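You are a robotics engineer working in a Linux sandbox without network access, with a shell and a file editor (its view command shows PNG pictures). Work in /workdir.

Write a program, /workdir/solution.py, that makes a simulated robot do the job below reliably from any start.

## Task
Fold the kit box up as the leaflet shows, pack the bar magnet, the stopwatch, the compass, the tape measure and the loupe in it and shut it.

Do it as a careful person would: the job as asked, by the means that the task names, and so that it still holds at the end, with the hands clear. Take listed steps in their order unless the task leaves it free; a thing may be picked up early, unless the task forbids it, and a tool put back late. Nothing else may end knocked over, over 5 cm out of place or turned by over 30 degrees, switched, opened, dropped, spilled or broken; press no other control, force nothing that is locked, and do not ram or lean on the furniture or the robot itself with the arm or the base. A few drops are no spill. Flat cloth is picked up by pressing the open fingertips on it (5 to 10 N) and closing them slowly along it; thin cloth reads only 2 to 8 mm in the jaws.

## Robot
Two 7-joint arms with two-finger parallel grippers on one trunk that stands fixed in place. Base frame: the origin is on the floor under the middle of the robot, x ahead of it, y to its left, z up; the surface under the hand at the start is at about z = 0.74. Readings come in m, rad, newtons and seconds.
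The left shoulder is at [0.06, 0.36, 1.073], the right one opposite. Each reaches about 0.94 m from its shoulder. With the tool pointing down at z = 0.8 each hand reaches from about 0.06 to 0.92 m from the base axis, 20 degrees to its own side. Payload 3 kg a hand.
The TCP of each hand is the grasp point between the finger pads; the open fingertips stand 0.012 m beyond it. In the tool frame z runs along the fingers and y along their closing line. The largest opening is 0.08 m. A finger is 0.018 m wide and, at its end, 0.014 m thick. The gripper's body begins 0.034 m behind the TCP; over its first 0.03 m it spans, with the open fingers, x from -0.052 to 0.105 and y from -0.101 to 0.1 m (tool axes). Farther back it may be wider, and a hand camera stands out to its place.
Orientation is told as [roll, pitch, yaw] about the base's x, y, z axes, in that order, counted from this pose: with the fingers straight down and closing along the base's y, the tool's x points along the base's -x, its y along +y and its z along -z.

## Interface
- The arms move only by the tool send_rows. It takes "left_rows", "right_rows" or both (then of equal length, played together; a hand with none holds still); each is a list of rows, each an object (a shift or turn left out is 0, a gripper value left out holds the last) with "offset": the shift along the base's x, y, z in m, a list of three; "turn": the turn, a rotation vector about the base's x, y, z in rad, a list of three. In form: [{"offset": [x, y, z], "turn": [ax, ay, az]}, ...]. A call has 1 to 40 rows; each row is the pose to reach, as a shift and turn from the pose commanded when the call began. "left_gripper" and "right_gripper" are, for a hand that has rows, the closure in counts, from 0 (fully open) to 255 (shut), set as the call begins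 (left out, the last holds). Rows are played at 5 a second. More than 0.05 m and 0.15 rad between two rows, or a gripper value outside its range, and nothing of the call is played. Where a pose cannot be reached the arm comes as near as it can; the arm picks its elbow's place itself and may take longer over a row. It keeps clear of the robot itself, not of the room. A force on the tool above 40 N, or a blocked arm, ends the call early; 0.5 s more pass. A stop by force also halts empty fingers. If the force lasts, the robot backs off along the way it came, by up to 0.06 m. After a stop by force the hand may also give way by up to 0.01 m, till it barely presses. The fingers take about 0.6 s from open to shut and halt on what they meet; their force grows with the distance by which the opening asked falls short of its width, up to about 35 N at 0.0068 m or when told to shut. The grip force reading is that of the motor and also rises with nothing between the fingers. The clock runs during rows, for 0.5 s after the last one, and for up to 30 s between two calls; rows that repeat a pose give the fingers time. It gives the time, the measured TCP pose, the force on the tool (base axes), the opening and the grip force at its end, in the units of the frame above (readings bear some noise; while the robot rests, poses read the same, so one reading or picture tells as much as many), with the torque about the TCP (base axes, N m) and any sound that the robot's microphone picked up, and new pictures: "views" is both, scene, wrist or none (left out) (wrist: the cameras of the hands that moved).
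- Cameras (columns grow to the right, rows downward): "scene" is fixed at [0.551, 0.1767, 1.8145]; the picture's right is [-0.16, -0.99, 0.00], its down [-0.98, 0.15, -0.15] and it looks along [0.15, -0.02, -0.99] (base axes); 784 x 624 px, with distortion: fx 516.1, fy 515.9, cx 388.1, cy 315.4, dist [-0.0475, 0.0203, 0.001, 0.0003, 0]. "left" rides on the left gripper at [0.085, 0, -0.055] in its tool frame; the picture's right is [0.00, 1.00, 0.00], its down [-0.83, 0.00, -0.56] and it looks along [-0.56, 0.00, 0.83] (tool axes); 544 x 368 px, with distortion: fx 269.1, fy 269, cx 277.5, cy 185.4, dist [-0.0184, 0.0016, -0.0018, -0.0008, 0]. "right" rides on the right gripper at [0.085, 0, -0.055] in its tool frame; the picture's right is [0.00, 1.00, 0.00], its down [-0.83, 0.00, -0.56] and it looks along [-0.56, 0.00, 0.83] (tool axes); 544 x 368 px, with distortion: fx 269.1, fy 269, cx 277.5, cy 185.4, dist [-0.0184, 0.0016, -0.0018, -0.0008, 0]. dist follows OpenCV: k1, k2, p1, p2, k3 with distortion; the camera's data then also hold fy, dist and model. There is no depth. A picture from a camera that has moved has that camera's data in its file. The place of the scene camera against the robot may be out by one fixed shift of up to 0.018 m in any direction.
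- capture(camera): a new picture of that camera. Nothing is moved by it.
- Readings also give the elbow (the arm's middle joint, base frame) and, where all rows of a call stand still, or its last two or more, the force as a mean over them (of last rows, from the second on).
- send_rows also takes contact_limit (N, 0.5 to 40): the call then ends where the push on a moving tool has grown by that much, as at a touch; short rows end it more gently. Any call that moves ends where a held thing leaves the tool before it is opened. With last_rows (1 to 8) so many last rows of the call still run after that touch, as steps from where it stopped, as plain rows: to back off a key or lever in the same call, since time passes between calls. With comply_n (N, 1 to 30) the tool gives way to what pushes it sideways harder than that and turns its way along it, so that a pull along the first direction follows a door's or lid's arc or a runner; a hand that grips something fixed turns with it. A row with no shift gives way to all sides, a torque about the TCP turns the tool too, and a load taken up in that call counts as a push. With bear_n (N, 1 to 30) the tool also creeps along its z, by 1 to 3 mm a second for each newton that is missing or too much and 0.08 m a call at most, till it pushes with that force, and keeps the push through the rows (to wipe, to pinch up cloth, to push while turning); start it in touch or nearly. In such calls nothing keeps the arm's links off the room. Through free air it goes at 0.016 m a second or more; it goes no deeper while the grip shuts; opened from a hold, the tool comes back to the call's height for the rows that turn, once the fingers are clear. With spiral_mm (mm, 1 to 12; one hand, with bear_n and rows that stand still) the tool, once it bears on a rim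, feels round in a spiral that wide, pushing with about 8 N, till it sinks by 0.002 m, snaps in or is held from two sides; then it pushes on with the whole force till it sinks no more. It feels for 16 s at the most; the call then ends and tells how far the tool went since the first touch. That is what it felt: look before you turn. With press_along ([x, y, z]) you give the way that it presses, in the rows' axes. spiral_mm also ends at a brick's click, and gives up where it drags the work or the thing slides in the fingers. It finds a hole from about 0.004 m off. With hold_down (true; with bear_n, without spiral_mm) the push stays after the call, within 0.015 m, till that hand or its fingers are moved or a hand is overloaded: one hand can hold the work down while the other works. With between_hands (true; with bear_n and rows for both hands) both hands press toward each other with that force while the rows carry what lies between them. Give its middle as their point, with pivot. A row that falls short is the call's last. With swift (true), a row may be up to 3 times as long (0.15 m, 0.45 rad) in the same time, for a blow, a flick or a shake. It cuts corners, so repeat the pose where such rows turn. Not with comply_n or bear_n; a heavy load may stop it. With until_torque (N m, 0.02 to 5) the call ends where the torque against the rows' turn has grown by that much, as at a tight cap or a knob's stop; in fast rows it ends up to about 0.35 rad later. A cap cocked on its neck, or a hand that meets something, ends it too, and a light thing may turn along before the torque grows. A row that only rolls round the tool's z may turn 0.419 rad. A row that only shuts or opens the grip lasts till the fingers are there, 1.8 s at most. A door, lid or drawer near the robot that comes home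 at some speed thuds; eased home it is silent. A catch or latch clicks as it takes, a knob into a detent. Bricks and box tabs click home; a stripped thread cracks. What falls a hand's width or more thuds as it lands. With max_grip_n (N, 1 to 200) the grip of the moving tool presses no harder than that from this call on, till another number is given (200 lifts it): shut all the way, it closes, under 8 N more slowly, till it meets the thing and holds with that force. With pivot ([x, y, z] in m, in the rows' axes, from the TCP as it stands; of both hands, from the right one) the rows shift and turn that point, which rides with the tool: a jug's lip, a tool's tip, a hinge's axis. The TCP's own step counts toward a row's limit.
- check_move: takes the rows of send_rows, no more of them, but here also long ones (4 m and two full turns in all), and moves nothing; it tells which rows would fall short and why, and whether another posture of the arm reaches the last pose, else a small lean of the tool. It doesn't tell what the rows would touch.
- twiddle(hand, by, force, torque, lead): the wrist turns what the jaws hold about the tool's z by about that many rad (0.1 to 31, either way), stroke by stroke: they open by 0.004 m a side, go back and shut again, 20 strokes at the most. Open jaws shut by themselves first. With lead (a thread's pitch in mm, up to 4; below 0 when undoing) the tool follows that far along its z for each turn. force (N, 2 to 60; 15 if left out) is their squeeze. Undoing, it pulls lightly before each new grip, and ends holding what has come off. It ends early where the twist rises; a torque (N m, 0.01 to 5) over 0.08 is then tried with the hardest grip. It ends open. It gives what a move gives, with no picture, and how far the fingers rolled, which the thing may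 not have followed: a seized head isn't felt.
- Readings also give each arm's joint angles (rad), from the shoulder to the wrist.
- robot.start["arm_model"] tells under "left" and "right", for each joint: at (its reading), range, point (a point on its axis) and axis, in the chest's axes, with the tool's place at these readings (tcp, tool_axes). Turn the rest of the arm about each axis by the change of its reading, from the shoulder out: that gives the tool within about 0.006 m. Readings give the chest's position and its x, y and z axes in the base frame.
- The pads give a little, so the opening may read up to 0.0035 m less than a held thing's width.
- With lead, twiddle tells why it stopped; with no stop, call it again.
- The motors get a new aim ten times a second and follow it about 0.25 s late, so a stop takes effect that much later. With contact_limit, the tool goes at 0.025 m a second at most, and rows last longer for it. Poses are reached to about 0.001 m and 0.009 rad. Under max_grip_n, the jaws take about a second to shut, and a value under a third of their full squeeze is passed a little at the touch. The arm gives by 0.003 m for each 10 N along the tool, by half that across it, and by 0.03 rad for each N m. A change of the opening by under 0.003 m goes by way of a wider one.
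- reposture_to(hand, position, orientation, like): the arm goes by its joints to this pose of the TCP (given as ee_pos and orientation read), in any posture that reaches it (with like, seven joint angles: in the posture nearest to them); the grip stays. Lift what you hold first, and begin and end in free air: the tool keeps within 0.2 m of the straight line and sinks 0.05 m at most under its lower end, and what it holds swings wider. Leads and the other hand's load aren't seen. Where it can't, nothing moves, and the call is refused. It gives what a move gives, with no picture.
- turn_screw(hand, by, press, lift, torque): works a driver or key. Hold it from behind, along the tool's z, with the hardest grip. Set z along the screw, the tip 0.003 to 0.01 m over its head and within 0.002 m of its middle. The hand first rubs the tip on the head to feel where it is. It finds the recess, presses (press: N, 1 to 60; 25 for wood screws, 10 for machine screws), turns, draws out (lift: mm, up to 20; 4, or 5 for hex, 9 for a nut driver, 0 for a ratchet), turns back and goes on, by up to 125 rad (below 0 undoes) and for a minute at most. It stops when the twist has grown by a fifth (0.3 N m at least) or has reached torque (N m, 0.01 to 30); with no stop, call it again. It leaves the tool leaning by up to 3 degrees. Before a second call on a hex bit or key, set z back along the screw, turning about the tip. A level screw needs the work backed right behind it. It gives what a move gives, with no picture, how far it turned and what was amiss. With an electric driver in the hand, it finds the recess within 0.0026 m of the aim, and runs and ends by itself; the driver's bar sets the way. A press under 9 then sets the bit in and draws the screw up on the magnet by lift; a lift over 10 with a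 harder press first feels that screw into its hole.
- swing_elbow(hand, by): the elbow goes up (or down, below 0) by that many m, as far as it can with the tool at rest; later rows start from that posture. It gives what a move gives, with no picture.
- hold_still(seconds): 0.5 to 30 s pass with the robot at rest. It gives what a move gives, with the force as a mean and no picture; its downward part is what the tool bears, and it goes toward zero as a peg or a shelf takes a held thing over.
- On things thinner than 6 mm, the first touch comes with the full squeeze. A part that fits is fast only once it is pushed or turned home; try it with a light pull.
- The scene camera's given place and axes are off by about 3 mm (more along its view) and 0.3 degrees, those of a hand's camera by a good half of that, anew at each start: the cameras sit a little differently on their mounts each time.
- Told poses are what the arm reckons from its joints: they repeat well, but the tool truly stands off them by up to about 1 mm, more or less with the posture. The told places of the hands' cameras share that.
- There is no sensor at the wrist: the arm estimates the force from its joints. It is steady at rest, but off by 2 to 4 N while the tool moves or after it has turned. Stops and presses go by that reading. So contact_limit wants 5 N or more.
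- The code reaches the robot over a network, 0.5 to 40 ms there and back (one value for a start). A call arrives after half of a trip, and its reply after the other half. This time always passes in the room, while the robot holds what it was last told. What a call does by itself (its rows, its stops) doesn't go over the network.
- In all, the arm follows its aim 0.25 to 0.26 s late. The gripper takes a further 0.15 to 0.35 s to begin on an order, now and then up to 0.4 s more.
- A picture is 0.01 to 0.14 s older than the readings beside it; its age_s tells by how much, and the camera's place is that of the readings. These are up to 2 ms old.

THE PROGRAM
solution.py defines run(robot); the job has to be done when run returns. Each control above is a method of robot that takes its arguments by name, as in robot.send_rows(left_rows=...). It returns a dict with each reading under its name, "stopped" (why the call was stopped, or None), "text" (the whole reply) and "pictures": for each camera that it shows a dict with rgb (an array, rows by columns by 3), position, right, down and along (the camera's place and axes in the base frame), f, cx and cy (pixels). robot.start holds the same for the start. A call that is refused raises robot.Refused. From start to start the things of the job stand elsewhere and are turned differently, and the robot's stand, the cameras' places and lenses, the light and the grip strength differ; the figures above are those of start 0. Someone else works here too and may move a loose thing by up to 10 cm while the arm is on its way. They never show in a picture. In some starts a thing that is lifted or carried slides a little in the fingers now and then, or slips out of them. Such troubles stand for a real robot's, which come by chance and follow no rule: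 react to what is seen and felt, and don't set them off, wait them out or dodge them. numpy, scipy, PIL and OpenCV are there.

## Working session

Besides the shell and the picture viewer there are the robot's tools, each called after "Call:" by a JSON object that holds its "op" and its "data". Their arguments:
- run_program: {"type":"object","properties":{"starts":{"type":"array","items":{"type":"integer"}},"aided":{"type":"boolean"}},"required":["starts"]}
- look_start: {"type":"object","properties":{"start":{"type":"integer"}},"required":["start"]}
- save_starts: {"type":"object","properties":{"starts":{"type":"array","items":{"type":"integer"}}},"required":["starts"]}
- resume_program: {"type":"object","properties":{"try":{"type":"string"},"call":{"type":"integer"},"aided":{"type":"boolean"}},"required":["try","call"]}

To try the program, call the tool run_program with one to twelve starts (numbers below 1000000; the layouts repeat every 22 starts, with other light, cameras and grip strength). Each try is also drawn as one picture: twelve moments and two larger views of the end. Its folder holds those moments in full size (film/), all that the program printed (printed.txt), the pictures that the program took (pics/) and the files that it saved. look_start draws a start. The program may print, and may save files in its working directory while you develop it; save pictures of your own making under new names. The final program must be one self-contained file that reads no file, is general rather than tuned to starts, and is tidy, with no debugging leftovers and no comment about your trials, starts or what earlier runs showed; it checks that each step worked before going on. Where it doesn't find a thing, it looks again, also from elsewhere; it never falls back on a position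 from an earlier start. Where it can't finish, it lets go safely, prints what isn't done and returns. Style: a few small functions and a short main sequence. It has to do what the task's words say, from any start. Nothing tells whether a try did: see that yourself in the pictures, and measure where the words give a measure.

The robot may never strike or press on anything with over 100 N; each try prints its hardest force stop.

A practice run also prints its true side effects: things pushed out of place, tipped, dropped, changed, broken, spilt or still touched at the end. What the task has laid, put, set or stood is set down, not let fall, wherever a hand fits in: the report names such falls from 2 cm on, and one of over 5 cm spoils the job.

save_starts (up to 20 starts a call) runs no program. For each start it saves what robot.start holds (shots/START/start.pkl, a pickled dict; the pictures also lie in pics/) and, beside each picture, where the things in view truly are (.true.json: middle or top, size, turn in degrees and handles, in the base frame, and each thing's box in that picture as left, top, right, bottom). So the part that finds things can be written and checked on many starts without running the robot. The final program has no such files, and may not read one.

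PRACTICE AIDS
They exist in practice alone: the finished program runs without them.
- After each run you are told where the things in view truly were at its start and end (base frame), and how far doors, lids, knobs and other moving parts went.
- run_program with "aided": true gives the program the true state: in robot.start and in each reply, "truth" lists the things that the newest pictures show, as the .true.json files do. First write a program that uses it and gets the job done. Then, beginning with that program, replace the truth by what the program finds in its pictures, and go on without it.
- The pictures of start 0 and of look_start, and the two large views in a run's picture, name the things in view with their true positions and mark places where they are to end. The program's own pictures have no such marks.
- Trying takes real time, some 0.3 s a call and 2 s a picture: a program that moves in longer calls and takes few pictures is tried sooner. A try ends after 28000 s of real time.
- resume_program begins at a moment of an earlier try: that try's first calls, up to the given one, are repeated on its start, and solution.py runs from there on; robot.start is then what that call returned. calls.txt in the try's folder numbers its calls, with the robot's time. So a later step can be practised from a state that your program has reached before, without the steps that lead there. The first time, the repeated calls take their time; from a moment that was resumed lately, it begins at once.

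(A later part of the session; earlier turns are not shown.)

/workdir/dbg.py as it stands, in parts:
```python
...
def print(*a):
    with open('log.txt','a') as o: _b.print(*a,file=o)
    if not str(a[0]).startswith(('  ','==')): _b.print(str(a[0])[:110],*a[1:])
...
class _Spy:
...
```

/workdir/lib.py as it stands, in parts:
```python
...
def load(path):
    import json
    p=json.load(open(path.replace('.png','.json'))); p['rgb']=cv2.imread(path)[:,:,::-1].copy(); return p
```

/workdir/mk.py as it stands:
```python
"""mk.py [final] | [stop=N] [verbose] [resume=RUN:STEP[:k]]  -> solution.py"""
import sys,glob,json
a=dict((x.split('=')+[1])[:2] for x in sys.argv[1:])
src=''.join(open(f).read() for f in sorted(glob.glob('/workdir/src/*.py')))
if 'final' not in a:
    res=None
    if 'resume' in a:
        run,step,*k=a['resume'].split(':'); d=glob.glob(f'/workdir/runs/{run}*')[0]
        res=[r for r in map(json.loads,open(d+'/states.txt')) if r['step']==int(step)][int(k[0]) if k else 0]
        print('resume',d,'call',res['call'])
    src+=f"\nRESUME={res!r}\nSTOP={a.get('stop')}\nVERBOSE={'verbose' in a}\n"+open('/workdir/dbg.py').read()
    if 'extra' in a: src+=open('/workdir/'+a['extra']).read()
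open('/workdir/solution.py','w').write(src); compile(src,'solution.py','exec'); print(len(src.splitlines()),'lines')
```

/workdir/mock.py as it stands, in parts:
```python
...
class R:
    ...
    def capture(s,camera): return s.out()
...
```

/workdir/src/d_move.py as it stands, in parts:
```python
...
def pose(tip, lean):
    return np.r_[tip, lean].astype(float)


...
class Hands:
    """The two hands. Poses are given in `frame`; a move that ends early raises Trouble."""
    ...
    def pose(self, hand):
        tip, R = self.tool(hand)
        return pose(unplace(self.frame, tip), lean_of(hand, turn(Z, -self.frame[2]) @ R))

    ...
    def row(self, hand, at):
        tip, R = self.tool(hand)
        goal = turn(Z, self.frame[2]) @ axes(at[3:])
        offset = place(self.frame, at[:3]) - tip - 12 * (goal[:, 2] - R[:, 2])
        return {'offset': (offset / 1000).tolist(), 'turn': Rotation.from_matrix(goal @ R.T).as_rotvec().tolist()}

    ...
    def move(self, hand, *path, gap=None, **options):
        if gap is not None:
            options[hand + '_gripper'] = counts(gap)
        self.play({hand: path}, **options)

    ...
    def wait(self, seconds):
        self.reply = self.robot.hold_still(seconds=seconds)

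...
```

```bash
cd /workdir; grep -A36 "^== 10" runs/048_start127/log.txt | cut -c1-230; echo; grep -A42 "^== 14" runs/048_start126/log.txt | cut -c1-230 | head -44
```

```text
== 10 fold the near wing and the flap in (call 254, t=539) emax 0.321
     255 r [ 656.5 -207.6  129.7] F[0.  0.6 0.2] g79.8
     256 l [563.4 -11.1 169.8] F[ 0.2 -1.  -0.6] g79.5
     257 l [ 567.  -125.9  118.8] F[-0.3 -0.9 -0.3] g49.5
     258 l [ 567.5 -127.    24.5] F[-0.2 -0.5  0.7] g49.5
     259 l [ 567.7 -126.6   18.4] F[-0.9 -0.5  0. ] g49.8
     260 l [ 567.9 -127.5   17.7] F[-6.9  3.9 24.5] g49.5
     261 r [ 655.4 -207.5  130.6] F[-1.2  1.8 -1.5] g79.8
     262 r [ 446.  -235.8   63.3] F[ 0.2 -0.9 -1.7] g79.8
     263 r [ 466.3 -208.7    7.8] F[-1.4  1.4 -0.1] g79.8
     264 r [ 541.5 -215.9   41.8] F[-2.6  2.1  3. ] g80.0
     266 r [ 488.4 -216.2   76.5] F[ 1.1  0.1 -2.8] g79.8
     267 r [ 489.6 -216.   137. ] F[ 1.3  1.5 -1.6] g79.8
     268 r [ 489.  -216.1  130.7] F[ 0.7  2.3 -2.6] g79.8
     269 r [ 451.5 -327.7   48.5] F[ 1.7  2.1 -0.6] g79.8
     270 r [ 451.5 -301.2  -10.5] F[ 0.6 -0.1 -0.8] g79.8
     271 r [ 453.3 -232.8   34.6] F[-0.9 -2.   0.9] g79.8
     273 r [ 451.7 -289.7   56.6] F[ 0.5  2.1 -0.9] g79.8
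     274 r [ 452.2 -289.8  117.8] F[ 0.4  2.1 -1.8] g79.8
   ! 275 send_rows ['stopped in row 2 (left hand): the force on the tool passed its limit at 40 N (the readings are from after the stop); the commanded pose is now the measured one']
     275 l [ 567.  -130.    19.5] F[-2.8 -3.5 -1.1] g79.5 | r [ 452.6 -293.8  119.7] F[ 1.1 -1.  -1.7] g79.8
Could not fold the near wing and the flap in: stopped in row 2 (left hand): the force on the tool passed its limit at 40 N (the readings are from after the stop); the commanded pose is now the measured one.
Not done: fold the near wing and the flap in; set the box wholly on the table; pack the five things; stand the lid up; shut the lid
     276 l [570.  200.5 115.2] F[-0.7 -1.2 -1. ] g50.0
     277 r [ 452.1 -194.6  138.9] F[ 0.2  1.2 -0.5] g79.8
     278 l [570.6 197.3 135.2] F[-0.2  0.5 -1.7] g50.0
     279 r [ 452.  -194.8  140.6] F[-1.   1.5 -0.9] g79.8
     280 l [589.7 250.  352. ] F[-0.8 -0.6 -4. ] g80.0 | r [ 590.  -250.2  352.2] F[ 0.4  0.1 -2.1] g79.8
END t 614.1 0.3471

== 14 shut the lid (call 388, t=824) emax 0.311
     389 l [627.2 155.   51.3] F[-0.8 -1.6 -0.1] g79.8 | r [ 627.4 -290.2   55.3] F[-1.1 -1.6  0.7] g79.6
     390 l [627.5 139.   51.1] F[ 0.1 -2.1  0.6] g79.8
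     391 r [627.1 -94.6 165. ] F[-1.5 -3.1  1. ] g79.3
     392 r [627.4 -23.9 123.4] F[-2.1 -2.3  3. ] g79.8
     393 l [626.9 184.6 114.8] F[ 0.  -0.9 -0.1] g79.8
     394 r [627.8 -19.2 109. ] F[ 1.  -1.2  2. ] g79.8
     395 r [627.  -16.8  96.7] F[-0.4  0.4 -1. ] g79.8
     396 r [627.6 -16.4  86.1] F[-0.3  0.3  2.7] g79.8
     397 r [627.8 -15.4  83.4] F[-2.3 -2.6  9.2] g79.0
     398 l [627.9 137.2 112.2] F[-0.4  1.2  0.1] g79.8
     399 l [627.2 112.7 102.5] F[-1.   0.3  0.7] g79.8
   ! 400 send_rows ['stopped in row 8 (right hand): the force on the tool passed its limit at 43 N (the readings are from after the stop); the commanded pose is now the measured one']
     400 l [626.8 117.7  83.2] F[-1.5  1.6 -1.5] g79.8 | r [629.3 -17.4  82. ] F[-4.  -1.8  5. ] g79.8
stopped in row 8 (right hand): the force on the tool passed its limit at 43 N (the readings are from after the stop); the commanded pose is now the measured one
     401 l [626.4 196.1 130.2] F[-0.6 -1.   0.2] g79.8
     402 r [ 628.5 -195.6  132. ] F[-2.1 -0.1  0.8] g76.7
     403 l [627.  196.5 138.3] F[-1.3 -0.8  0.2] g79.8
     404 r [ 628.9 -196.8  139.1] F[-0.3 -0.7 -1.3] g76.7
     405 l [598.  195.9 254. ] F[ 0.3 -1.6  0.2] g79.8 | r [ 599.4 -195.2  253.8] F[-0.8 -1.5  2.1] g79.8
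  see 408 elb 0.32 fit 0.99 box [629.2  40.3   0.5] err [0.2 0.3 0.5] tilt 0 bac=47 lid=34 | true NFE=90 FFE=90 fro=89 top=89 inn=90 lid=32 NW=92 FW=92 fla=64
== 14 shut the lid (call 408, t=865) emax 0.369
     409 l [628.7 154.1  51.6] F[-0.5 -0.6  0.4] g79.8 | r [ 632.2 -290.8   55.8] F[-1.  -0.3  1.4] g79.8
     410 l [628.6 139.1  51. ] F[-0.6 -1.9  0.1] g79.8
     411 r [630.3 -94.1 164.9] F[-0.1 -0.1  1. ] g79.8
     412 r [629.5 -24.8 123.1] F[ 1.  -0.1  0.2] g79.8
     413 l [627.2 184.5 114.3] F[-0.8 -0.3  0.9] g79.8
     414 r [630.3 -19.6 109.2] F[ 0.1 -0.2  1.2] g79.8
     415 r [629.2 -17.4  96.4] F[-0.6  0.1  0.2] g79.8
     416 r [629.3 -15.7  86.2] F[0.4 0.5 2.6] g79.8
     417 r [629.9 -16.1  83.5] F[ 0.7 -2.3 -1.2] g79.6
     418 l [628.7 136.8 112.4] F[-3.2  1.4 -0.1] g79.8
     419 l [628.7 113.2 100.7] F[ 1.   2.3 -2.8] g79.6
     420 l [628.6 118.1  76.9] F[ 0.   0.9 -0.8] g79.8 | r [630.3 -15.4  61.2] F[ 1.1 -4.3  4.6] g80.1
     421 l [627.9 120.8  73.5] F[0.4 0.1 0.1] g79.6 | r [629.9 -15.9  58.1] F[ 3.1 -4.2  4.1] g80.1
     422 l [627.5 184.5  94.8] F[-0.6 -2.1  1.3] g79.8
     423 r [628.7 -15.1  42.9] F[0.6 0.7 0.1] g80.1
     425 r [ 629.1 -105.4  162.4] F[ 0.5  0.1 -1.6] g79.8
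     426 l [628.5 110.3  91.3] F[ 0.1 -0.4 -1. ] g79.8
     427 l [629.3 109.9  66.3] F[-0.2  0.   6.7] g79.3
     429 l [628.8 109.9 112. ] F[ 0.6  1.3 -2.2] g79.8
     431 l [599.1 195.1 253.9] F[-0.5  0.3  2.4] g79.8 | r [ 599.8 -194.4  254.1] F[-1.5 -1.3 -0.1] g79.8
  see 434 elb 0.30 fit 0.99 box [628.1  41.6   0.4] err [-0.9  0.6  0.4] tilt 0 bac=88 lid=91 | true NFE=90 FFE=90 NBE=90 fro=89 top=89 inn=90 bac=88 lid=92 NW=92 fla=87
The box is folded, packed and shut.
```

```bash
cd /workdir; grep -A45 "^== 12" runs/048_start123/log.txt | cut -c1-230 | head -50
```

```text
== 12 pack the five things (call 310, t=648) emax 0.328
     311 l [590.  250.3 352.6] F[ 0.2 -1.6  0.1] g79.5 | r [ 589.9 -249.8  352.1] F[-0.2 -1.1 -0.2] g79.9
  see 314 elb 0.34 fit 0.98 box [630.5  40.1   0.2] err [0.5 0.1 0.2] tilt 0  | true 
  things 314 bar (773,344) e1,1 stop(923,-278) e-3,-5 comp(658,293) e1,1 tape(842,272) e5,-0 loup(803,-294) e-1,-0
     315 l [772.3 344.3 251.7] F[ 0.1 -0.9  0.6] g79.5
     316 l [772.6 343.   87.6] F[-0.1 -1.1  0.4] g79.5
  things 318 bar (772,341) e-0,-2
     319 l [772.2 341.3  41. ] F[ 0.7 -0.5  1.7] g35.9
     320 l [772.4 341.3  17.1] F[-0.1 -0.7  0.8] g35.9
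     321 l [772.3 341.3  17.1] F[-0.1 -0.6  0.6] g17.8
  carry 321 left [772.3 341.3   5.1 -95.    0.1  -0.2] gap 17.8 -> [582.7   3.9  12.  -58.8   0.    0. ] box [-48. -36.]
     322 l [582.7   4.1  83.6] F[-0.1 -0.7 -2.1] g17.8
     323 l [581.9   3.2  24.6] F[-0.3  0.2 -0.2] g17.8
     324 l [582.    3.5  24.4] F[-0.5  0.   0.9] g24.8
     325 l [581.9   3.9  94.6] F[ 0.  -0.1 -0.9] g24.8
== 12 pack the five things (call 325, t=679) emax 0.383
     326 l [589.6 250.3 352. ] F[-0.9  0.1 -0.5] g79.5 | r [ 590.  -249.8  352.1] F[1.5 0.1 1. ] g79.9
  see 329 elb 0.35 fit 0.99 box [630.5  40.    0.4] err [ 0.5 -0.   0.4] tilt 0  | true 
  things 329 bar (583,1) e1,-4 stop(923,-278) e-3,-5 comp(658,293) e1,1 tape(841,271) e4,-1 loup(803,-294) e-1,-0
     330 r [ 833.  -273.5  276.6] F[ 4.2 -2.  -0.4] g79.9
     331 r [ 916.4 -278.4  249.2] F[ 2.1 -2.2  2.3] g79.9
   ! 332 send_rows ['right hand out of reach, approached as far as the arm can: row 1 (row 1: joint 1, 3, 7 at its end (1 is at the shoulder); short by 0.021 m and 0.017 rad)']
     332 r [ 917.1 -278.9  229.9] F[ 1.9 -1.2  1.9] g79.9
a pose is out of reach
     333 l [590.4 190.3 351.7] F[-1.4  0.9 -0.2] g79.5
     334 r [ 917.8 -191.8  230.3] F[ 3.8 -1.5  0.1] g79.9
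     335 l [590.3 190.1 351.6] F[-1.   1.  -0.6] g79.5
     336 r [ 917.7 -191.3  230.5] F[ 4.2 -1.4  0. ] g79.9
== 12 pack the five things (call 336, t=698) emax 0.346
     337 l [590.1 233.4 352.2] F[ 0.1 -0.2 -0.7] g79.5 | r [ 682.3 -234.1  318.1] F[ 4.9 -1.4 -1.4] g79.9
     338 l [590.1 250.2 352.2] F[-1.4 -0.3 -0.3] g79.5 | r [ 589.9 -250.4  352.2] F[ 2.1  0.5 -0.7] g79.9
  see 341 elb 0.35 fit 0.98 box [630.4  39.9   0.4] err [ 0.4 -0.1  0.4] tilt 0  | true 
  things 341 bar (583,1) e1,-4 stop(923,-279) e-3,-6 comp(658,293) e1,1 tape(841,271) e4,-1 loup(802,-295) e-2,-1
     342 r [ 834.1 -273.1  276.1] F[ 3.5 -2.   1.1] g79.9
   ! 343 send_rows ['right hand out of reach, approached as far as the arm can: row 8 (row 8: joint 1, 3, 7 at its end (1 is at the shoulder); short by 0.008 m and 0.087 rad)']
     343 r [ 909.3 -278.9  251.3] F[ 2.8 -4.1  0.4] g79.9
a pose is out of reach
     344 l [590.1 190.1 351.6] F[-1.2  1.6 -0.3] g79.5
     345 r [ 909.3 -192.7  252.1] F[ 4.5 -1.1  0.7] g79.9
     346 l [590.1 190.1 351.6] F[-0.8  2.   0.2] g79.5
     347 r [ 909.4 -192.   252. ] F[ 3.8 -1.   0.3] g79.9
== 12 pack the five things (call 347, t=720) emax 0.346
     348 l [590.4 233.4 352.2] F[-1.2  0.1 -0.3] g79.5 | r [ 679.3 -233.7  324. ] F[ 4.2 -0.3  0.7] g79.9
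     349 l [589.7 250.1 351.8] F[-0.5  0.6  0.6] g79.5 | r [ 590.5 -249.5  351.5] F[ 1.8 -0.2 -1.2] g79.9
  see 352 elb 0.34 fit 0.98 box [630.3  40.3   0.4] err [0.3 0.3 0.4] tilt 0  | true 
  things 352 bar (583,1) e1,-4 stop(923,-278) e-3,-5 comp(658,293) e1,1 tape(842,272) e5,0 loup(802,-295) e-2,-1
     353 r [ 834.3 -272.8  275.9] F[ 4.1 -3.   1.1] g79.9
     354 r [ 915.1 -278.3  250.6] F[ 2.2 -2.8  1.2] g79.9
   ! 355 send_rows ['right hand out of reach, approached as far as the arm can: row 1 (row 1: joint 1, 3, 7 at its end (1 is at the shoulder); short by 0.011 m and 0.017 rad)']
     355 r [ 917.6 -279.   228.5] F[ 3.9 -3.3  2. ] g79.9
```

```bash
cd /workdir; cat > x_a.py <<'E'

def run(robot):
    import pickle
    r=robot.start
    print(sorted(r.keys()))
    def tr(o):
        t=o.get('truth') or []; t=t['things'] if isinstance(t,dict) else t
        print(' ; '.join(f"{x['name'][-14:]} {x.get('now','')} {np.round(np.array(x.get('centre',[0,0,0]))*1000)}" for x in t if 'now' in x or x['name']=='kit box'))
    for c in ('scene','left','right'): tr(robot.capture(camera=c))
    o=robot.check_move(left_rows=[{'offset':[0,0,0.1]},{'offset':[0.7,0,0.1]},{'offset':[0,0,0.1]}])
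    _b.print({k:v for k,v in o.items() if k!='pictures'})
    o=robot.check_move(left_rows=[{'offset':[0,0,0.1]}])
    _b.print({k:v for k,v in o.items() if k!='pictures'})
E
python3 mk.py extra=x_a.py
```

```text
1282 lines
```

Call:
{"op": "resume_program", "data": {"try": "048_start126", "call": 398, "aided": true}}

```text
start 126: the program ran to its end; ended at 847 s after 5 calls; force stops 0; side effects: kit box back is still touched; kit box lid is still touched; picture: runs/049_start126/film.png
truly, at the start (base frame, m): kit box middle [0.723, 0.027, 0.741], turned 174.0 degrees; bar magnet middle [0.744, 0.363, 0.748], turned -55.0 degrees; kit box inside top [0.723, 0.026, 0.743], turned 174.0 degrees; stopwatch middle [0.825, -0.283, 0.748], turned -65.0 degrees; compass middle [0.747, 0.272, 0.748], turned -97.0 degrees; tape measure middle [0.872, 0.227, 0.749], turned -91.0 degrees; loupe middle [0.748, -0.375, 0.751], turned -86.0 degrees; kit box right lid wing middle [0.598, -0.173, 0.741], turned to 0.0 degrees (shut 90.0, open 0.0); kit box lid middle [0.699, -0.181, 0.741], turned to 0.0 degrees (shut 90.0, open 0.0); kit box lid flap middle [0.688, -0.278, 0.741], turned to 0.0 degrees (shut 90.0, open 0.0); kit box right front ear middle [0.624, 0.147, 0.741], turned to -0.0 degrees (shut 90.0, open 0.0); kit box right back ear middle [0.599, -0.066, 0.741], turned to 0.0 degrees (shut 90.0, open 0.0); kit box back wall middle [0.711, -0.079, 0.741], turned to -0.0 degrees (shut 90.0, open 0.0); kit box left lid wing middle [0.8, -0.195, 0.741], turned to 0.0 degrees (shut 90.0, open 0.0); kit box inner wall middle [0.741, 0.191, 0.741], turned to -0.0 degrees (shut 90.0, open 0.0); kit box wall top middle [0.738, 0.163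, 0.741], turned to -0.0 degrees (shut 90.0, open 0.0)
truly, at the end (base frame, m): kit box middle [0.628, 0.039, 0.741], turned 180.0 degrees; bar magnet middle [0.581, 0.003, 0.751], turned -59.0 degrees; stopwatch middle [0.643, 0.033, 0.751], turned -97.0 degrees; loupe middle [0.669, -0.008, 0.754], turned 0.0 degrees; kit box lid flap middle [0.629, 0.104, 0.855], turned to 78.4 degrees (shut 90.0, open 0.0); kit box lid middle [0.628, 0.024, 0.831], turned to 59.0 degrees (shut 90.0, open 0.0); kit box back wall middle [0.628, -0.042, 0.767], turned to 90.5 degrees (shut 90.0, open 0.0); kit box wall top middle [0.629, 0.118, 0.793], turned to 89.2 degrees (shut 90.0, open 0.0); kit box right back ear middle [0.57, -0.038, 0.767], turned to 91.8 degrees (shut 90.0, open 0.0); kit box left back ear middle [0.686, -0.039, 0.767], turned to 90.5 degrees (shut 90.0, open 0.0); kit box front wall middle [0.629, 0.121, 0.767], turned to 89.4 degrees (shut 90.0, open 0.0); kit box inner wall middle [0.629, 0.114, 0.767], turned to 90.0 degrees (shut 90.0, open 0.0); kit box right lid wing middle [0.547, 0.037, 0.816], turned to 91.8 degrees (shut 90.0, open 0.0); kit box left lid wing middle [0.71, 0.037, 0.816], turned to 92.4 degrees (shut 90.0, open 0.0); kit box right front ear middle [0.571, 0.118, 0.767], turned to 89.6 degrees (shut 90.0, open 0.0); kit box right side middle [0.542, 0.039, 0.767], turned to 89.2 degrees (shut 90.0, open 0.0)
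truly, parts that move: kit box right lid wing turns from 90 (shut) to 0 (open) degrees: 0 at the start, 0 to 157.4 on the way, 91.8 at the end; kit box lid turns from 90 (shut) to 0 (open) degrees: 0 at the start, -0.6 to 59 on the way, 59 at the end; kit box lid flap turns from 90 (shut) to 0 (open) degrees: 0 at the start, 0 to 135.4 on the way, 78.4 at the end; kit box right front ear turns from 90 (shut) to 0 (open) degrees: -0 at the start, -27.9 to 157.2 on the way, 89.6 at the end; kit box right back ear turns from 90 (shut) to 0 (open) degrees: 0 at the start, -27.9 to 157.8 on the way, 91.8 at the end; kit box back wall turns from 90 (shut) to 0 (open) degrees: -0 at the start, -0.2 to 90.5 on the way, 90.5 at the end; kit box left lid wing turns from 90 (shut) to 0 (open) degrees: 0 at the start, 0 to 158.2 on the way, 92.4 at the end; kit box inner wall turns from 90 (shut) to 0 (open) degrees: -0 at the start, -0 to 107.5 on the way, 90 at the end
34, 0.034, 0.022], 'yaw': 0.0, 'tilt': 0, 'foot_top_z': [0.743, 0.765]}, {'name': 'kit box lid flap', 'centre': [0.629, 0.104, 0.855], 'handles': [[0.629, 0.113, 0.844]], 'moves': 'turns', 'axis': [-1.0, 0.0, 0.0], 'pivot': [0.628, 0.09, 0.87], 'now': 78.4, 'shut_open': [90.0, 0.0]}, {'name': 'kit box lid', 'centre': [0.628, 0.024, 0.831], 'moves': 'turns', 'axis': [-1.0, 0.0, 0.0], 'pivot': [0.628, -0.042, 0.792], 'now': 59.0, 'shut_open': [90.0, 0.0]}, {'name': 'kit box back wall', 'centre': [0.628, -0.042, 0.767], 'moves': 'turns', 'axis': [-1.0, 0.0, 0.0], 'pivot': [0.628, -0.042, 0.741], 'now': 90.5, 'shut_open': [90.0, 0.0]}, {'name': 'kit box wall top', 'centre': [0.629, 0.118, 0.793], 'moves': 'turns', 'axis': [1.0, 0.0, 0.0], 'pivot': [0.629, 0.121, 0.793], 'now': 89.2, 'shut_open': [90.0, 0.0]}, {'name':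 'kit box right back ear', 'centre': [0.57, -0.038, 0.767], 'handles': [[0.592, -0.037, 0.763]], 'moves': 'turns', 'axis': [-0.01, 0.0, 1.0], 'pivot': [0.541, -0.039, 0.768], 'now': 91.8, 'shut_open': [90.0, 0.0]}, {'name': 'kit box left back ear', 'centre': [0.686, -0.039, 0.767], 'handles': [[0.664, -0.039, 0.757]], 'moves': 'turns', 'axis': [-0.01, 0.0, -1.0], 'pivot': [0.715, -0.039, 0.768], 'now': 90.5, 'shut_open': [90.0, 0.0]}, {'name': 'kit box front wall', 'centre': [0.629, 0.121, 0.767], 'moves': 'turns', 'axis': [1.0, 0.0, 0.0], 'pivot': [0.629, 0.121, 0.742], 'now': 89.4, 'shut_open': [90.0, 0.0]}, {'name': 'kit box inner wall', 'centre': [0.629, 0.114, 0.767], 'handles': [[0.629, 0.113, 0.75]], 'moves': 'turns', 'axis': [1.0, 0.0, 0.0], 'pivot': [0.629, 0.114, 0.793], 'now': 90.0, 'shut_open': [90.0, 0.0]}, {'name': 'kit box right lid wing', 'centre': [0.547, 0.037, 0.816], 'handles': [[0.548, 0.055, 0.809]], 'moves': 'turns', 'axis': [0.0, -0.86, -0.51], 'pivot': [0.546, 0.024, 0.831], 'now': 91.8, 'shut_open': [90.0, 0.0]}, {'name': 'kit box left lid wing', 'centre': [0.71, 0.037, 0.816], 'handles': [[0.709, 0.055, 0.809]], 'moves': 'turns', 'axis': [0.0, 0.86, 0.51], 'pivot': [0.71, 0.024, 0.831], 'now': 92.4, 'shut_open': [90.0, 0.0]}, {'name': 'kit box right front ear', 'centre': [0.571, 0.118, 0.767], 'handles': [[0.594, 0.118, 0.764]], 'moves': 'turns', 'axis': [0.01, 0.0, -1.0], 'pivot': [0.542, 0.118, 0.768], 'now': 89.6, 'shut_open': [90.0, 0.0]}, {'name': 'kit box right side', 'centre': [0.542, 0.039, 0.767], 'moves': 'turns', 'axis': [0.0, 1.0, 0.0], 'pivot': [0.542, 0.039, 0.741], 'now': 89.2, 'shut_open': [90.0, 0.0]}]}
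```

```bash
cd /workdir; cut -c1-900 runs/049_start126/printed.txt | head -8; head -1 runs/049_start126/log.txt; ls runs/049_start126/pics; cat sheet.py | head -30
```

```text
['arm_model', 'chest axes', 'chest position', "left joints allow a turn about the tool's z of", 'left_ee_pos',
kit box  [628.  39. 741.] ; t box lid flap 78.4 [629. 104. 855.] ; kit box lid 59.0 [628.  24. 831.] ;  box ba
kit box  [628.  39. 741.] ; t box lid flap 78.4 [629. 104. 855.] ; kit box lid 59.0 [628.  24. 831.] ;  box ba
kit box  [628.  39. 741.] ; t box lid flap 78.4 [629. 104. 855.] ; kit box lid 59.0 [628.  24. 831.] ;  box ba
{'stopped': None, 'text': 'left hand would fall short: row 2, 3 (row 2: the arm is stretched; short by 0.468 m and 0.0 rad; another posture of the arm reaches the last pose)', 'left hand would fall short': 'row 2, 3 (row 2: the arm is stretched; short by 0.468 m and 0.0 rad; another posture of the arm reaches the last pose)', 'truth': [{'name': 'kit box', 'centre': [0.628, 0.039, 0.741], 'size': [0.173, 0.163, 0.003], 'yaw': 180.0, 'tilt': 0, 'foot_top_z': [0.74, 0.743]}, {'name': 'bar magnet', 'centre': [0.581, 0.003, 0.751], 'size': [0.072, 0.018, 0.016], 'yaw': -59.0, 'tilt': 0, 'foot_top_z': [0.743, 0.759]}, {'name': 'stopwatch', 'centre': [0.643, 0.033, 0.751], 'size': [0.05, 0.059, 0.017], 'yaw': -97.0, 'tilt': 0, 'foot_top_z': [0.743, 0.76]}, {'name': 'loupe', 'centre': [0.669, -0.008, 0.754], 'size': [0.034, 0.034, 0.022], 'yaw': 0.0, 'tilt': 0, 'foot_top_z': [0.743, 0.765]}, {'n
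{'stopped': None, 'text': 'every row is in reach', 'every row is in reach': '', 'truth': [{'name': 'kit box', 'centre': [0.628, 0.039, 0.741], 'size': [0.173, 0.163, 0.003], 'yaw': 180.0, 'tilt': 0, 'foot_top_z': [0.74, 0.743]}, {'name': 'bar magnet', 'centre': [0.581, 0.003, 0.751], 'size': [0.072, 0.018, 0.016], 'yaw': -59.0, 'tilt': 0, 'foot_top_z': [0.743, 0.759]}, {'name': 'stopwatch', 'centre': [0.643, 0.033, 0.751], 'size': [0.05, 0.059, 0.017], 'yaw': -97.0, 'tilt': 0, 'foot_top_z': [0.743, 0.76]}, {'name': 'loupe', 'centre': [0.669, -0.008, 0.754], 'size': [0.034, 0.034, 0.022], 'yaw': 0.0, 'tilt': 0, 'foot_top_z': [0.743, 0.765]}, {'name': 'kit box lid flap', 'centre': [0.629, 0.104, 0.855], 'handles': [[0.629, 0.113, 0.844]], 'moves': 'turns', 'axis': [-1.0, 0.0, 0.0], 'pivot': [0.628, 0.09, 0.87], 'now': 78.4, 'shut_open': [90.0, 0.0]}, {'name': 'kit box lid', 'centre': [0.62
['arm_model', 'chest axes', 'chest position', "left joints allow a turn about the tool's z of", 'left_ee_pos', 'left_elbow', 'left_finger_gap', 'left_gripper_force', 'left_joint angles', 'left_moment', 'left_orientation', 'left_wrist_force', 'pictures', 'right_ee_pos', 'right_elbow', 'right_finger_gap', 'right_gripper_force', 'right_joint angles', 'right_moment', 'right_orientation', 'right_wrist_force', 'stopped', 'text', 'time', 'truth']
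451_scene.json
451_scene.png
452_left.json
452_left.png
453_right.json
453_right.png
import sys,glob,cv2,numpy as np
"""sheet.py run pattern1 pattern2 ... -> tmp/s.png ; pattern may end with @x0,y0,x1,y1"""
run=glob.glob(f'/workdir/runs/{sys.argv[1]}*')[0]
ims=[]
for p in sys.argv[2:]:
    crop=None
    if '@' in p: p,c=p.split('@'); crop=[int(v) for v in c.split(',')]
    for f in sorted(glob.glob(f'{run}/pics/{p}*.png')+glob.glob(f'{run}/film/{p}*.png')):
        im=cv2.imread(f)
        if crop: im=im[crop[1]:crop[3],crop[0]:crop[2]]
        s=min(480/im.shape[1],340/im.shape[0]); im=cv2.resize(im,None,fx=s,fy=s,interpolation=cv2.INTER_CUBIC if s>1 else cv2.INTER_AREA)
        c=np.zeros((340,480,3),np.uint8); c[:im.shape[0],:im.shape[1]]=im
        cv2.putText(c,f.split('/')[-1][:-4],(4,16),0,0.55,(0,255,255),2); ims.append(c)
n=min(3,len(ims)) if len(ims)!=4 else 2
while len(ims)%n: ims.append(ims[0]*0)
cv2.imwrite('/workdir/tmp/s.png',np.vstack([np.hstack(ims[i:i+n]) for i in range(0,len(ims),n)]))
```

```bash
cd /workdir; python3 sheet.py 049_start126 451_scene@250,150,560,400 452 453 ; ls runs/049_start126/film; grep -h -A12 "^== 14" runs/04[78]_start1{17,18,19,20,24,28}/log.txt | grep -E "^ +[0-9]+ r" | cut -c1-80 | awk 'NR%7==0 || NR%7==6'
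```

```text
00_0s.png
01_42s.png
02_66s.png
03_105s.png
04_157s.png
05_203s.png
06_287s.png
07_360s.png
08_497s.png
09_687s.png
10_766s.png
11_847s.png
     396 r [631.3 -15.5  83.6] F[-2.5 -0.1  8.5] g79.1
     397 r [630.9 -95.8 164.9] F[-2.1  1.8 -1.1] g79.6
     393 r [630.5 -93.6 164.8] F[-1.9  1.9 -1.2] g79.5
     394 r [630.1 -23.1 123.9] F[0.4 3.2 1.2] g79.7
     393 r [628.7 -23.8 123.1] F[-2.1 -0.6  0.6] g79.7
     395 r [629.1 -19.7 108.8] F[-1.4 -0.3  1.8] g79.7
     386 r [629.5 -19.2 109.2] F[0.  0.4 2.4] g79.8
     387 r [629.8 -17.4  96.4] F[1.8 1.6 0.2] g79.8
     389 r [629.9 -16.1  97. ] F[0.7 0.3 1.8] g79.8
     390 r [629.1 -14.8  85.5] F[-0.3 -0.1  2.3] g79.8
```

View /workdir/tmp/s.png

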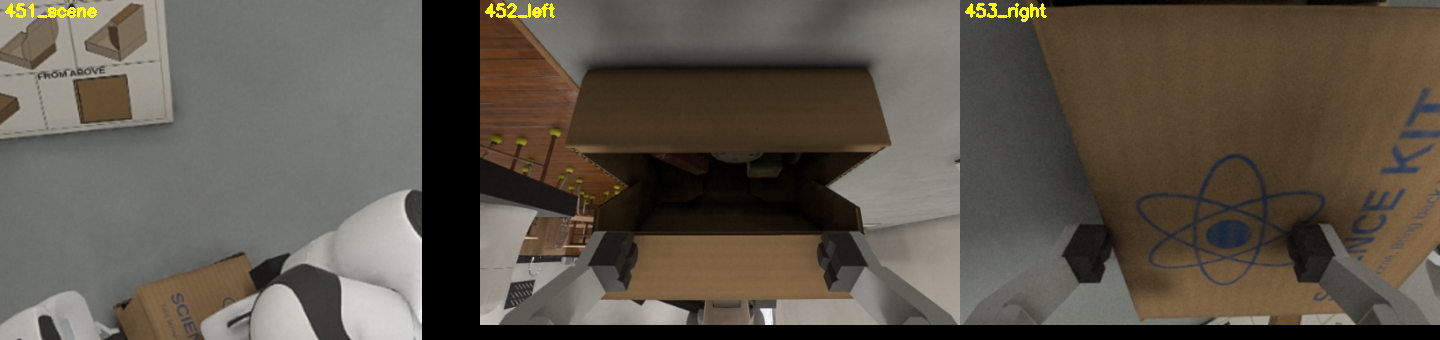

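```bash
cd /workdir
python3 - <<'E'
s=open('dbg.py').read()
s=s.replace("""                s.T={}
""","""                s.T={}
                if k!='check_move':
                    with open('trace.txt','a') as tf: tf.write(_json.dumps(dict(n=s.n,k=k,kw=kw,**{a:o[a] for a in o if a.endswith(('joint angles','elbow','ee_pos','orientation'))}),default=lambda v:np.asarray(v).tolist())+'\\n')
                else:
                    if 'every row' not in o['text']: print('   check',s.n,o['text'][:200])
                    return o
""")
open('dbg.py','w').write(s)
E
cat > x_a.py <<'E'

def run(robot):
    sp=_Spy(robot); h=Hands(sp)
    def st(t): _b.print(t,h.pose('left'),np.round(h.reply['left_joint angles'],2),np.round(h.reply['left_elbow'],3),'| r',np.round(h.reply['right_joint angles'],2),np.round(h.reply['right_elbow'],3))
    st('start')
    _b.print(robot.start['arm_model']['left']['range'])
    def chk(path):
        _b.print(robot.check_move(left_rows=[h.row('left',p) for p in path])['text'][:200])
    p=h.pose('left')
    for d in ((0,0,60),(0,0,80),(0,20,60),(0,20,90),(0,40,90),(0,40,130),(-20,10,60),(-40,20,120),(30,0,60)):
        _b.print(d,end=' '); chk([p+(*d,0,0,0)])
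    h.move('left',p+(0,30,40,0,0,0)); st('up')
    for i in range(3): h.wait(3); st('wait')
    h.move('left',*[h.pose('left')]*20); st('still rows')
    h.move('left',p+(0,60,60,0,0,0)); st('up2')
    h.move('left',*[h.pose('left')]*20); st('still rows')
    for i in range(3):
        h.move('left',p+(0,30,40,0,0,0)); st('up')
        h.move('left',p+(0,60,60,0,0,0)); st('up2')
    h.move('left',pose(p[:3]+(0,60,60),(-90,0,0))); st('upright')
    h.move('left',pose(p[:3]+(0,110,60),(-90,0,0))); st('upright y')
    h.move('left',pose(p[:3]+(80,110,60),(-90,0,0))); st('upright xy')
    h.move('left',pose(p[:3]+(80,110,60),(0,0,0))); st('yaw0')
E
python3 mk.py extra=x_a.py
```

```text
1297 lines
```

Call:
{"op": "resume_program", "data": {"try": "048_start122", "call": 105}}

```text
start 122: the program ran to its end; ended at 220 s after 26 calls; force stops 0; side effects: kit box is still touched; kit box lid is still touched; picture: runs/050_start122/film.png
truly, at the start (base frame, m): kit box middle [0.718, 0.031, 0.741], turned 169.0 degrees; bar magnet middle [0.748, 0.371, 0.748], turned -81.0 degrees; kit box inside top [0.718, 0.029, 0.743], turned 169.0 degrees; stopwatch middle [0.929, -0.265, 0.748], turned -124.0 degrees; compass middle [0.576, 0.275, 0.748], turned -126.0 degrees; tape measure middle [0.835, 0.351, 0.749], turned -92.0 degrees; loupe middle [0.754, -0.326, 0.751], turned -101.0 degrees; kit box right lid wing middle [0.58, -0.16, 0.741], turned to 0.0 degrees (shut 90.0, open 0.0); kit box right back ear middle [0.589, -0.054, 0.741], turned to 0.0 degrees (shut 90.0, open 0.0); kit box lid middle [0.68, -0.175, 0.741], turned to 0.0 degrees (shut 90.0, open 0.0); kit box lid flap middle [0.662, -0.271, 0.741], turned to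 0.0 degrees (shut 90.0, open 0.0); kit box back wall middle [0.699, -0.075, 0.741], turned to -0.0 degrees (shut 90.0, open 0.0); kit box right side middle [0.608, 0.051, 0.741], turned to 0.0 degrees (shut 90.0, open 0.0); kit box right front ear middle [0.628, 0.157, 0.741], turned to -0.0 degrees (shut 90.0, open 0.0); kit box left lid wing middle [0.779, -0.197, 0.741], turned to 0.0 degrees (shut 90.0, open 0.0); kit box left back ear middle [0.809, -0.095, 0.741], turned to 0.0 degrees (shut 90.0, open 0.0)
truly, at the end (base frame, m): kit box middle [0.569, 0.044, 0.741], turned 180.0 degrees; bar magnet middle [0.748, 0.371, 0.748], turned -81.0 degrees; kit box inside top [0.569, 0.042, 0.743], turned 180.0 degrees; stopwatch middle [0.929, -0.265, 0.748], turned -124.0 degrees; compass middle [0.576, 0.275, 0.748], turned -126.0 degrees; tape measure middle [0.835, 0.351, 0.749], turned -92.0 degrees; loupe middle [0.754, -0.326, 0.751], turned -101.0 degrees; kit box back wall middle [0.569, -0.063, 0.741], turned to -0.0 degrees (shut 90.0, open 0.0); kit box left back ear middle [0.663, -0.063, 0.766], turned to -12.6 degrees (shut 90.0, open 0.0); kit box right back ear middle [0.473, -0.061, 0.766], turned to -15.8 degrees (shut 90.0, open 0.0); kit box lid middle [0.568, -0.165, 0.741], turned to 0.0 degrees (shut 90.0, open 0.0); kit box left side middle [0.658, 0.044, 0.767], turned to 85.4 degrees (shut 90.0, open 0.0); kit box right side middle [0.481, 0.044, 0.767], turned to 86.1 degrees (shut 90.0, open 0.0); kit box wall top middle [0.57, 0.18, 0.742], turned to -0.0 degrees (shut 90.0, open 0.0); kit box inner wall middle [0.57, 0.209, 0.742], turned to -0.0 degrees (shut 90.0, open 0.0); kit box front wall middle [0.57, 0.151, 0.742], turned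 to 0.0 degrees (shut 90.0, open 0.0)
truly, parts that move: kit box right lid wing turns from 90 (shut) to 0 (open) degrees: 0 at the start, 0 to 0.3 on the way, 0.2 at the end; kit box right back ear turns from 90 (shut) to 0 (open) degrees: 0 at the start, -36.1 to 0.1 on the way, -15.8 at the end; kit box lid turns from 90 (shut) to 0 (open) degrees: 0 at the start, -0.2 to 0.1 on the way, 0 at the end; kit box lid flap turns from 90 (shut) to 0 (open) degrees: 0 at the start, 0 to 0 on the way, 0 at the end; kit box back wall turns from 90 (shut) to 0 (open) degrees: -0 at the start, -0 to 3.9 on the way, -0 at the end; kit box right side turns from 90 (shut) to 0 (open) degrees: 0 at the start, 0 to 148.8 on the way, 86.1 at the end; kit box right front ear turns from 90 (shut) to 0 (open) degrees: -0 at the start, -36.2 to -0 on the way, -15.8 at the end; kit box left lid wing turns from 90 (shut) to 0 (open) degrees: 0 at the start, 0 to 0.4 on the way, 0.4 at the end
0.7  0.7 -0.1  1.9  0.3  0.7  0.3] [ 0.3 -0.2  1.3]
wait [491.9 107.4 112.9 -89.8  -9.5 -20.4] [ 0.3  0.2  0.1  2.5 -1.1 -0.  -0.2] [0.2 0.3 1.4] | r [ 0.7  0.7 -0.1  1.9  0.3  0.7  0.3] [ 0.3 -0.2  1.3]
wait [491.9 107.4 113.  -89.8  -9.5 -20.4] [ 0.3  0.2  0.1  2.5 -1.1 -0.  -0.2] [0.2 0.3 1.4] | r [ 0.7  0.7 -0.1  1.9  0.3  0.7  0.3] [ 0.3 -0.2  1.3]
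wait [491.9 107.4 112.9 -89.8  -9.5 -20.4] [ 0.3  0.2  0.1  2.5 -1.1 -0.  -0.2] [0.2 0.3 1.4] | r [ 0.7  0.7 -0.1  1.9  0.3  0.7  0.3] [ 0.3 -0.2  1.3]
still rows [492.3 108.2 112.3 -89.8  -9.5 -20.4] [ 0.3  0.2  0.1  2.5 -1.1 -0.  -0.2] [0.2 0.3 1.4] | r [ 0.7  0.7 -0.1  1.9  0.3  0.7  0.3] [ 0.3 -0.2  1.3]
up2 [490.7 138.8 132.4 -90.   -9.7 -20.5] [ 0.1  0.1  0.3  2.6 -0.8 -0.  -0.5] [0.2 0.3 1.4] | r [ 0.7  0.7 -0.1  1.9  0.3  0.7  0.3] [ 0.3 -0.2  1.3]
still rows [490.8 138.5 132.4 -90.   -9.7 -20.5] [ 0.1  0.1  0.3  2.6 -0.8 -0.  -0.5] [0.2 0.3 1.4] | r [ 0.7  0.7 -0.1  1.9  0.3  0.7  0.3] [ 0.3 -0.2  1.3]
up [491.6 108.7 112.1 -89.9  -9.6 -20.6] [ 0.3  0.2  0.   2.5 -1.1 -0.  -0.2] [0.2 0.3 1.4] | r [ 0.7  0.7 -0.1  1.9  0.3  0.7  0.3] [ 0.3 -0.2  1.3]
up2 [490.9 138.3 132.2 -90.   -9.9 -20.4] [ 0.1  0.1  0.3  2.6 -0.8 -0.  -0.5] [0.2 0.3 1.4] | r [ 0.7  0.7 -0.1  1.9  0.3  0.7  0.3] [ 0.3 -0.2  1.3]
up [491.4 108.4 113.4 -89.5  -9.1 -20.2] [ 0.3  0.2  0.1  2.5 -1.  -0.  -0.2] [0.2 0.3 1.4] | r [ 0.7  0.7 -0.1  1.9  0.3  0.7  0.3] [ 0.3 -0.2  1.3]
up2 [491.  138.5 131.3 -90.1  -9.8 -20.5] [ 0.1  0.1  0.2  2.6 -0.8 -0.  -0.5] [0.2 0.3 1.4] | r [ 0.7  0.7 -0.1  1.9  0.3  0.7  0.3] [ 0.3 -0.2  1.3]
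up [491.5 107.7 112.8 -90.   -9.6 -20.5] [ 0.3  0.2  0.   2.5 -1.  -0.  -0.2] [0.2 0.3 1.4] | r [ 0.7  0.7 -0.1  1.9  0.3  0.7  0.3] [ 0.3 -0.2  1.3]
up2 [491.4 139.6 133.1 -89.4  -9.8 -20.3] [ 0.   0.1  0.3  2.6 -0.7 -0.  -0.5] [0.2 0.3 1.4] | r [ 0.7  0.7 -0.1  1.9  0.3  0.7  0.3] [ 0.3 -0.2  1.3]
upright [490.8 137.5 131.7 -90.2   0.3  -0.1] [-0.2  0.2  0.7  2.4 -0.2  0.6 -0.9] [0.2 0.3 1.4] | r [ 0.7  0.7 -0.1  1.9  0.3  0.7  0.3] [ 0.3 -0.2  1.3]
upright y [491.6 188.5 132.7 -89.8  -0.1   0.1] [-0.3  0.1  0.7  2.5 -0.1  0.5 -1.1] [0.2 0.3 1.4] | r [ 0.7  0.7 -0.1  1.9  0.3  0.7  0.3] [ 0.3 -0.2  1.3]
upright xy [571.7 189.4 132.8 -90.4   0.1   0.3] [-0.3  0.3  0.6  2.2 -0.3  0.7 -1.1] [0.2 0.4 1.4] | r [ 0.7  0.7 -0.1  1.9  0.3  0.7  0.3] [ 0.3 -0.2  1.3]
yaw0 [571.1 187.7 132.1   0.2   0.1  -0.2] [ 0.   0.3  0.3  2.3 -0.1  0.6  0.4] [0.2 0.3 1.4] | r [ 0.7  0.7 -0.1  1.9  0.3  0.7  0.3] [ 0.3 -0.2  1.3]
```

```bash
cd /workdir; head -13 runs/050_start122/printed.txt | cut -c1-220; python3 - <<'E'
import json,numpy as np
np.set_printoptions(precision=3,suppress=True,linewidth=200)
for l in open('runs/050_start122/trace.txt'):
    o=json.loads(l)
    if o['k']=='send_rows': print(o['n'],np.array(o['left_ee_pos']),np.array(o['left_joint angles']),np.array(o['left_elbow']))
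import pickle
print(pickle.load(open('shots/0/start.pkl','rb'))['arm_model']['left'])
E
```

```text
start [491.3  78.4  72.4 -89.8  -9.5 -20.4] [ 0.6  0.4 -0.2  2.4 -1.4 -0.1  0.2] [0.2 0.3 1.3] | r [ 0.7  0.7 -0.1  1.9  0.3  0.7  0.3] [ 0.3 -0.2  1.3]
[[-2.86234, 2.86234], [-1.72788, 1.72788], [-2.86234, 2.86234], [0.10472, 3.03687], [-2.86234, 2.86234], [-0.57596, 3.12414], [-3.64774, 2.07694]]
(0, 0, 60) left hand would fall short: row 1 (row 1: the arm would meet the other arm; short by 0.004 m and 0.0 rad; no clear posture reaches the last pose from here; it does with the tool turned by [-0.017, -0.
(0, 0, 80) left hand would fall short: row 1 (row 1: the arm would meet the other arm; short by 0.024 m and 0.0 rad; no clear posture reaches the last pose from here; it does with the tool turned by [-0.017, -0.
(0, 20, 60) every row is in reach
(0, 20, 90) every row is in reach
(0, 40, 90) every row is in reach
(0, 40, 130) every row is in reach
(-20, 10, 60) every row is in reach
(-40, 20, 120) every row is in reach
(30, 0, 60) left hand would fall short: row 1 (row 1: the arm would meet the other arm; short by 0.018 m and 0.0 rad; no clear posture reaches the last pose from here; it does with the tool turned by [-0.192, -0.
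up [492.2 107.7 112.7 -89.8  -9.5 -20.4] [ 0.3  0.2  0.1  2.5 -1.1 -0.  -0.2] [0.2 0.3 1.4] | r [ 0.7  0.7 -0.1  1.9  0.3  0.7  0.3] [ 0.3 -0.2  1.3]
wait [491.9 107.4 112.9 -89.8  -9.5 -20.4] [ 0.3  0.2  0.1  2.5 -1.1 -0.  -0.2] [0.2 0.3 1.4] | r [ 0.7  0.7 -0.1  1.9  0.3  0.7  0.3] [ 0.3 -0.2  1.3]
1 [0.488 0.11  0.864] [ 0.304  0.229  0.058  2.536 -1.047 -0.024 -0.188] [0.204 0.31  1.362]
5 [0.488 0.11  0.863] [ 0.307  0.23   0.052  2.534 -1.054 -0.028 -0.183] [0.204 0.31  1.362]
6 [0.487 0.141 0.883] [ 0.059  0.134  0.264  2.641 -0.796 -0.028 -0.489] [0.18  0.331 1.375]
7 [0.487 0.141 0.883] [ 0.061  0.136  0.262  2.639 -0.798 -0.026 -0.485] [0.18  0.331 1.375]
8 [0.487 0.111 0.863] [ 0.326  0.229  0.031  2.538 -1.056 -0.033 -0.182] [0.203 0.309 1.362]
9 [0.487 0.14  0.883] [ 0.061  0.136  0.264  2.641 -0.789 -0.028 -0.496] [0.18  0.331 1.375]
10 [0.487 0.11  0.865] [ 0.302  0.222  0.065  2.543 -1.014 -0.014 -0.211] [0.202 0.31  1.363]
11 [0.487 0.141 0.882] [ 0.082  0.14   0.239  2.637 -0.805 -0.031 -0.482] [0.181 0.33  1.375]
12 [0.487 0.11  0.864] [ 0.335  0.227  0.026  2.538 -1.042 -0.033 -0.194] [0.202 0.308 1.362]
13 [0.487 0.142 0.884] [ 0.035  0.133  0.293  2.646 -0.744 -0.026 -0.527] [0.179 0.332 1.376]
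14 [0.491 0.137 0.884] [-0.209  0.182  0.667  2.445 -0.22   0.565 -0.939] [0.189 0.335 1.372]
15 [0.492 0.189 0.885] [-0.293  0.115  0.654  2.515 -0.131  0.539 -1.096] [0.172 0.341 1.379]
16 [0.572 0.189 0.885] [-0.257  0.318  0.571  2.248 -0.281  0.649 -1.061] [0.23  0.359 1.352]
17 [0.571 0.188 0.884] [ 0.007  0.279  0.314  2.26  -0.152  0.62   0.436] [0.222 0.333 1.355]
{'at': [0.11868, -0.13875, 0.1138, 2.24921, 0.01658, 1.02852, 0.22288], 'range': [[-2.86234, 2.86234], [-1.72788, 1.72788], [-2.86234, 2.86234], [0.10472, 3.03687], [-2.86234, 2.86234], [-0.57596, 3.12414], [-3.64774, 2.07694]], 'point': [[0.06, 0.36, 0.0], [0.06, 0.36, 0.0], [0.0166, 0.3652, 0.313], [0.0961, 0.3463, 0.3243], [0.4583, 0.263, 0.1974], [0.4583, 0.263, 0.1974], [0.5444, 0.2437, 0.0906]], 'axis': [[0.0, 0.0, -1.0], [0.1184, 0.993, 0.0], [0.1374, -0.0164, -0.9904], [0.2293, 0.9732, 0.0157], [-0.8364, 0.1887, 0.5146], [0.221, 0.9753, 0.0015], [-0.0021, -0.0011, 1.0]], 'slides': [False, False, False, False, False, False, False], 'tcp': [0.5446, 0.2438, -0.0094], 'tool_axes': [[-1.0, 0.0, -0.0021], [0.0, 1.0, 0.0011], [0.0021, 0.0011, -1.0]]}
```

```bash
cd /workdir; for s in 121 122 123 124 125 126 127 128; do echo "# $s: $(awk '/^== 2/,/^== 3/' runs/048_start$s/log.txt | grep '  see' | sed -E 's/.*box (\[[^]]*\]).*/\1/' | tr -s ' ' | tr '\n' ' ')"; done; awk '/^== 2/,/^== 3/' runs/048_start123/log.txt | cut -c1-120 | sed -n 10,30p
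```

```text
# 121: [693.3 60.4 16.7] [562.4 41.4 3.9] [560.3 40.2 1.3] 
# 122: [719.5 31.8 -10.6] [577. 42. -3.6] [568.8 39.9 -2.6] [563.9 40.9 -0.8] 
# 123: [723.1 59.3 -16.5] [587.8 43.4 -8. ] [576.1 39.4 -5.7] [568.9 40. -3. ] [565.4 40.6 -1.6] [564. 40.5 -1. ] 
# 124: [715.5 43.6 -14.1] [574.6 42.7 -3.9] [566.3 40.5 -1.6] [563.3 40.6 -0.7] 
# 125: [697.1 50.7 13.6] [562. 41.1 3.4] [561.1 40.2 1.7] [561.6 39.9 0.9] 
# 126: [723.3 28.2 -6.9] [569.7 42. -1.6] [564.4 40.9 -0.8] 
# 127: [683.2 35.4 -8.2] [575.6 40.9 -3.7] [568.3 39.8 -2.5] [565.6 40.5 -1.5] 
# 128: [711.1 22. -7.5] [569.9 41.8 -1.8] [564. 40.6 -0.9] 
== 2 slide the blank to the table's edge (call 44, t=60) emax 0.342
     45 l [599.7 194.2 253.4] F[-0.3  0.3 -0.3] g79.9 | r [ 599.2 -195.2  253.2] F[-1.1  1.1 -0.2] g79.9
  see 48 elb 0.34 fit 0.98 box [587.8  43.4  -8. ] err [ 0.8  0.4 -0. ] tilt 0  | true 
     49 r [572.  -57.4 122.1] F[-0.3 -0.6  0.7] g79.9
     50 r [571.6 -57.4  20.9] F[0.7 2.1 0.9] g79.9
     51 r [571.5 -57.1  16.3] F[-0.7 -0.9 -0.9] g79.9
     52 r [572.  -56.7  15.9] F[-5.2 -4.1 15.6] g79.9
     53 r [562.9 -59.   15.9] F[ 5.2  1.8 14.5] g79.5
     54 r [559.6 -62.4  46.5] F[-0.3 -3.9  0.5] g79.9
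== 2 slide the blank to the table's edge (call 54, t=75) emax 0.341
     55 l [599.3 194.6 254.4] F[-0.4  0.3 -0.7] g79.9 | r [ 598.8 -194.8  255.6] F[-2.1 -2.9  0.4] g79.9
  see 58 elb 0.34 fit 0.98 box [576.1  39.4  -5.7] err [0.1 0.4 0.3] tilt 0  | true 
     59 r [564.2 -61.4 121.3] F[ 0.5 -2.2 -0.7] g79.9
     60 r [564.3 -61.6  22.1] F[ 2.  -1.7 -1.7] g79.9
     61 r [564.7 -61.6  16. ] F[0.  0.5 1.7] g79.9
     62 r [564.8 -61.5  15.7] F[-3.8 -1.6 14.6] g79.9
     63 r [562.1 -60.1  15.9] F[ 2.5  1.1 14.4] g79.9
     64 r [559.3 -62.3  47.9] F[-2.  -0.9  0.3] g79.9
== 2 slide the blank to the table's edge (call 64, t=89) emax 0.341
     65 l [599.2 194.5 254.4] F[ 0.   1.8 -1. ] g79.9 | r [ 599.4 -195.2  254.7] F[-5.2  0.3  1.4] g79.9
  see 68 elb 0.34 fit 0.98 box [568.9  40.   -3. ] err [-0.1  1.   0. ] tilt 0  | true 
```

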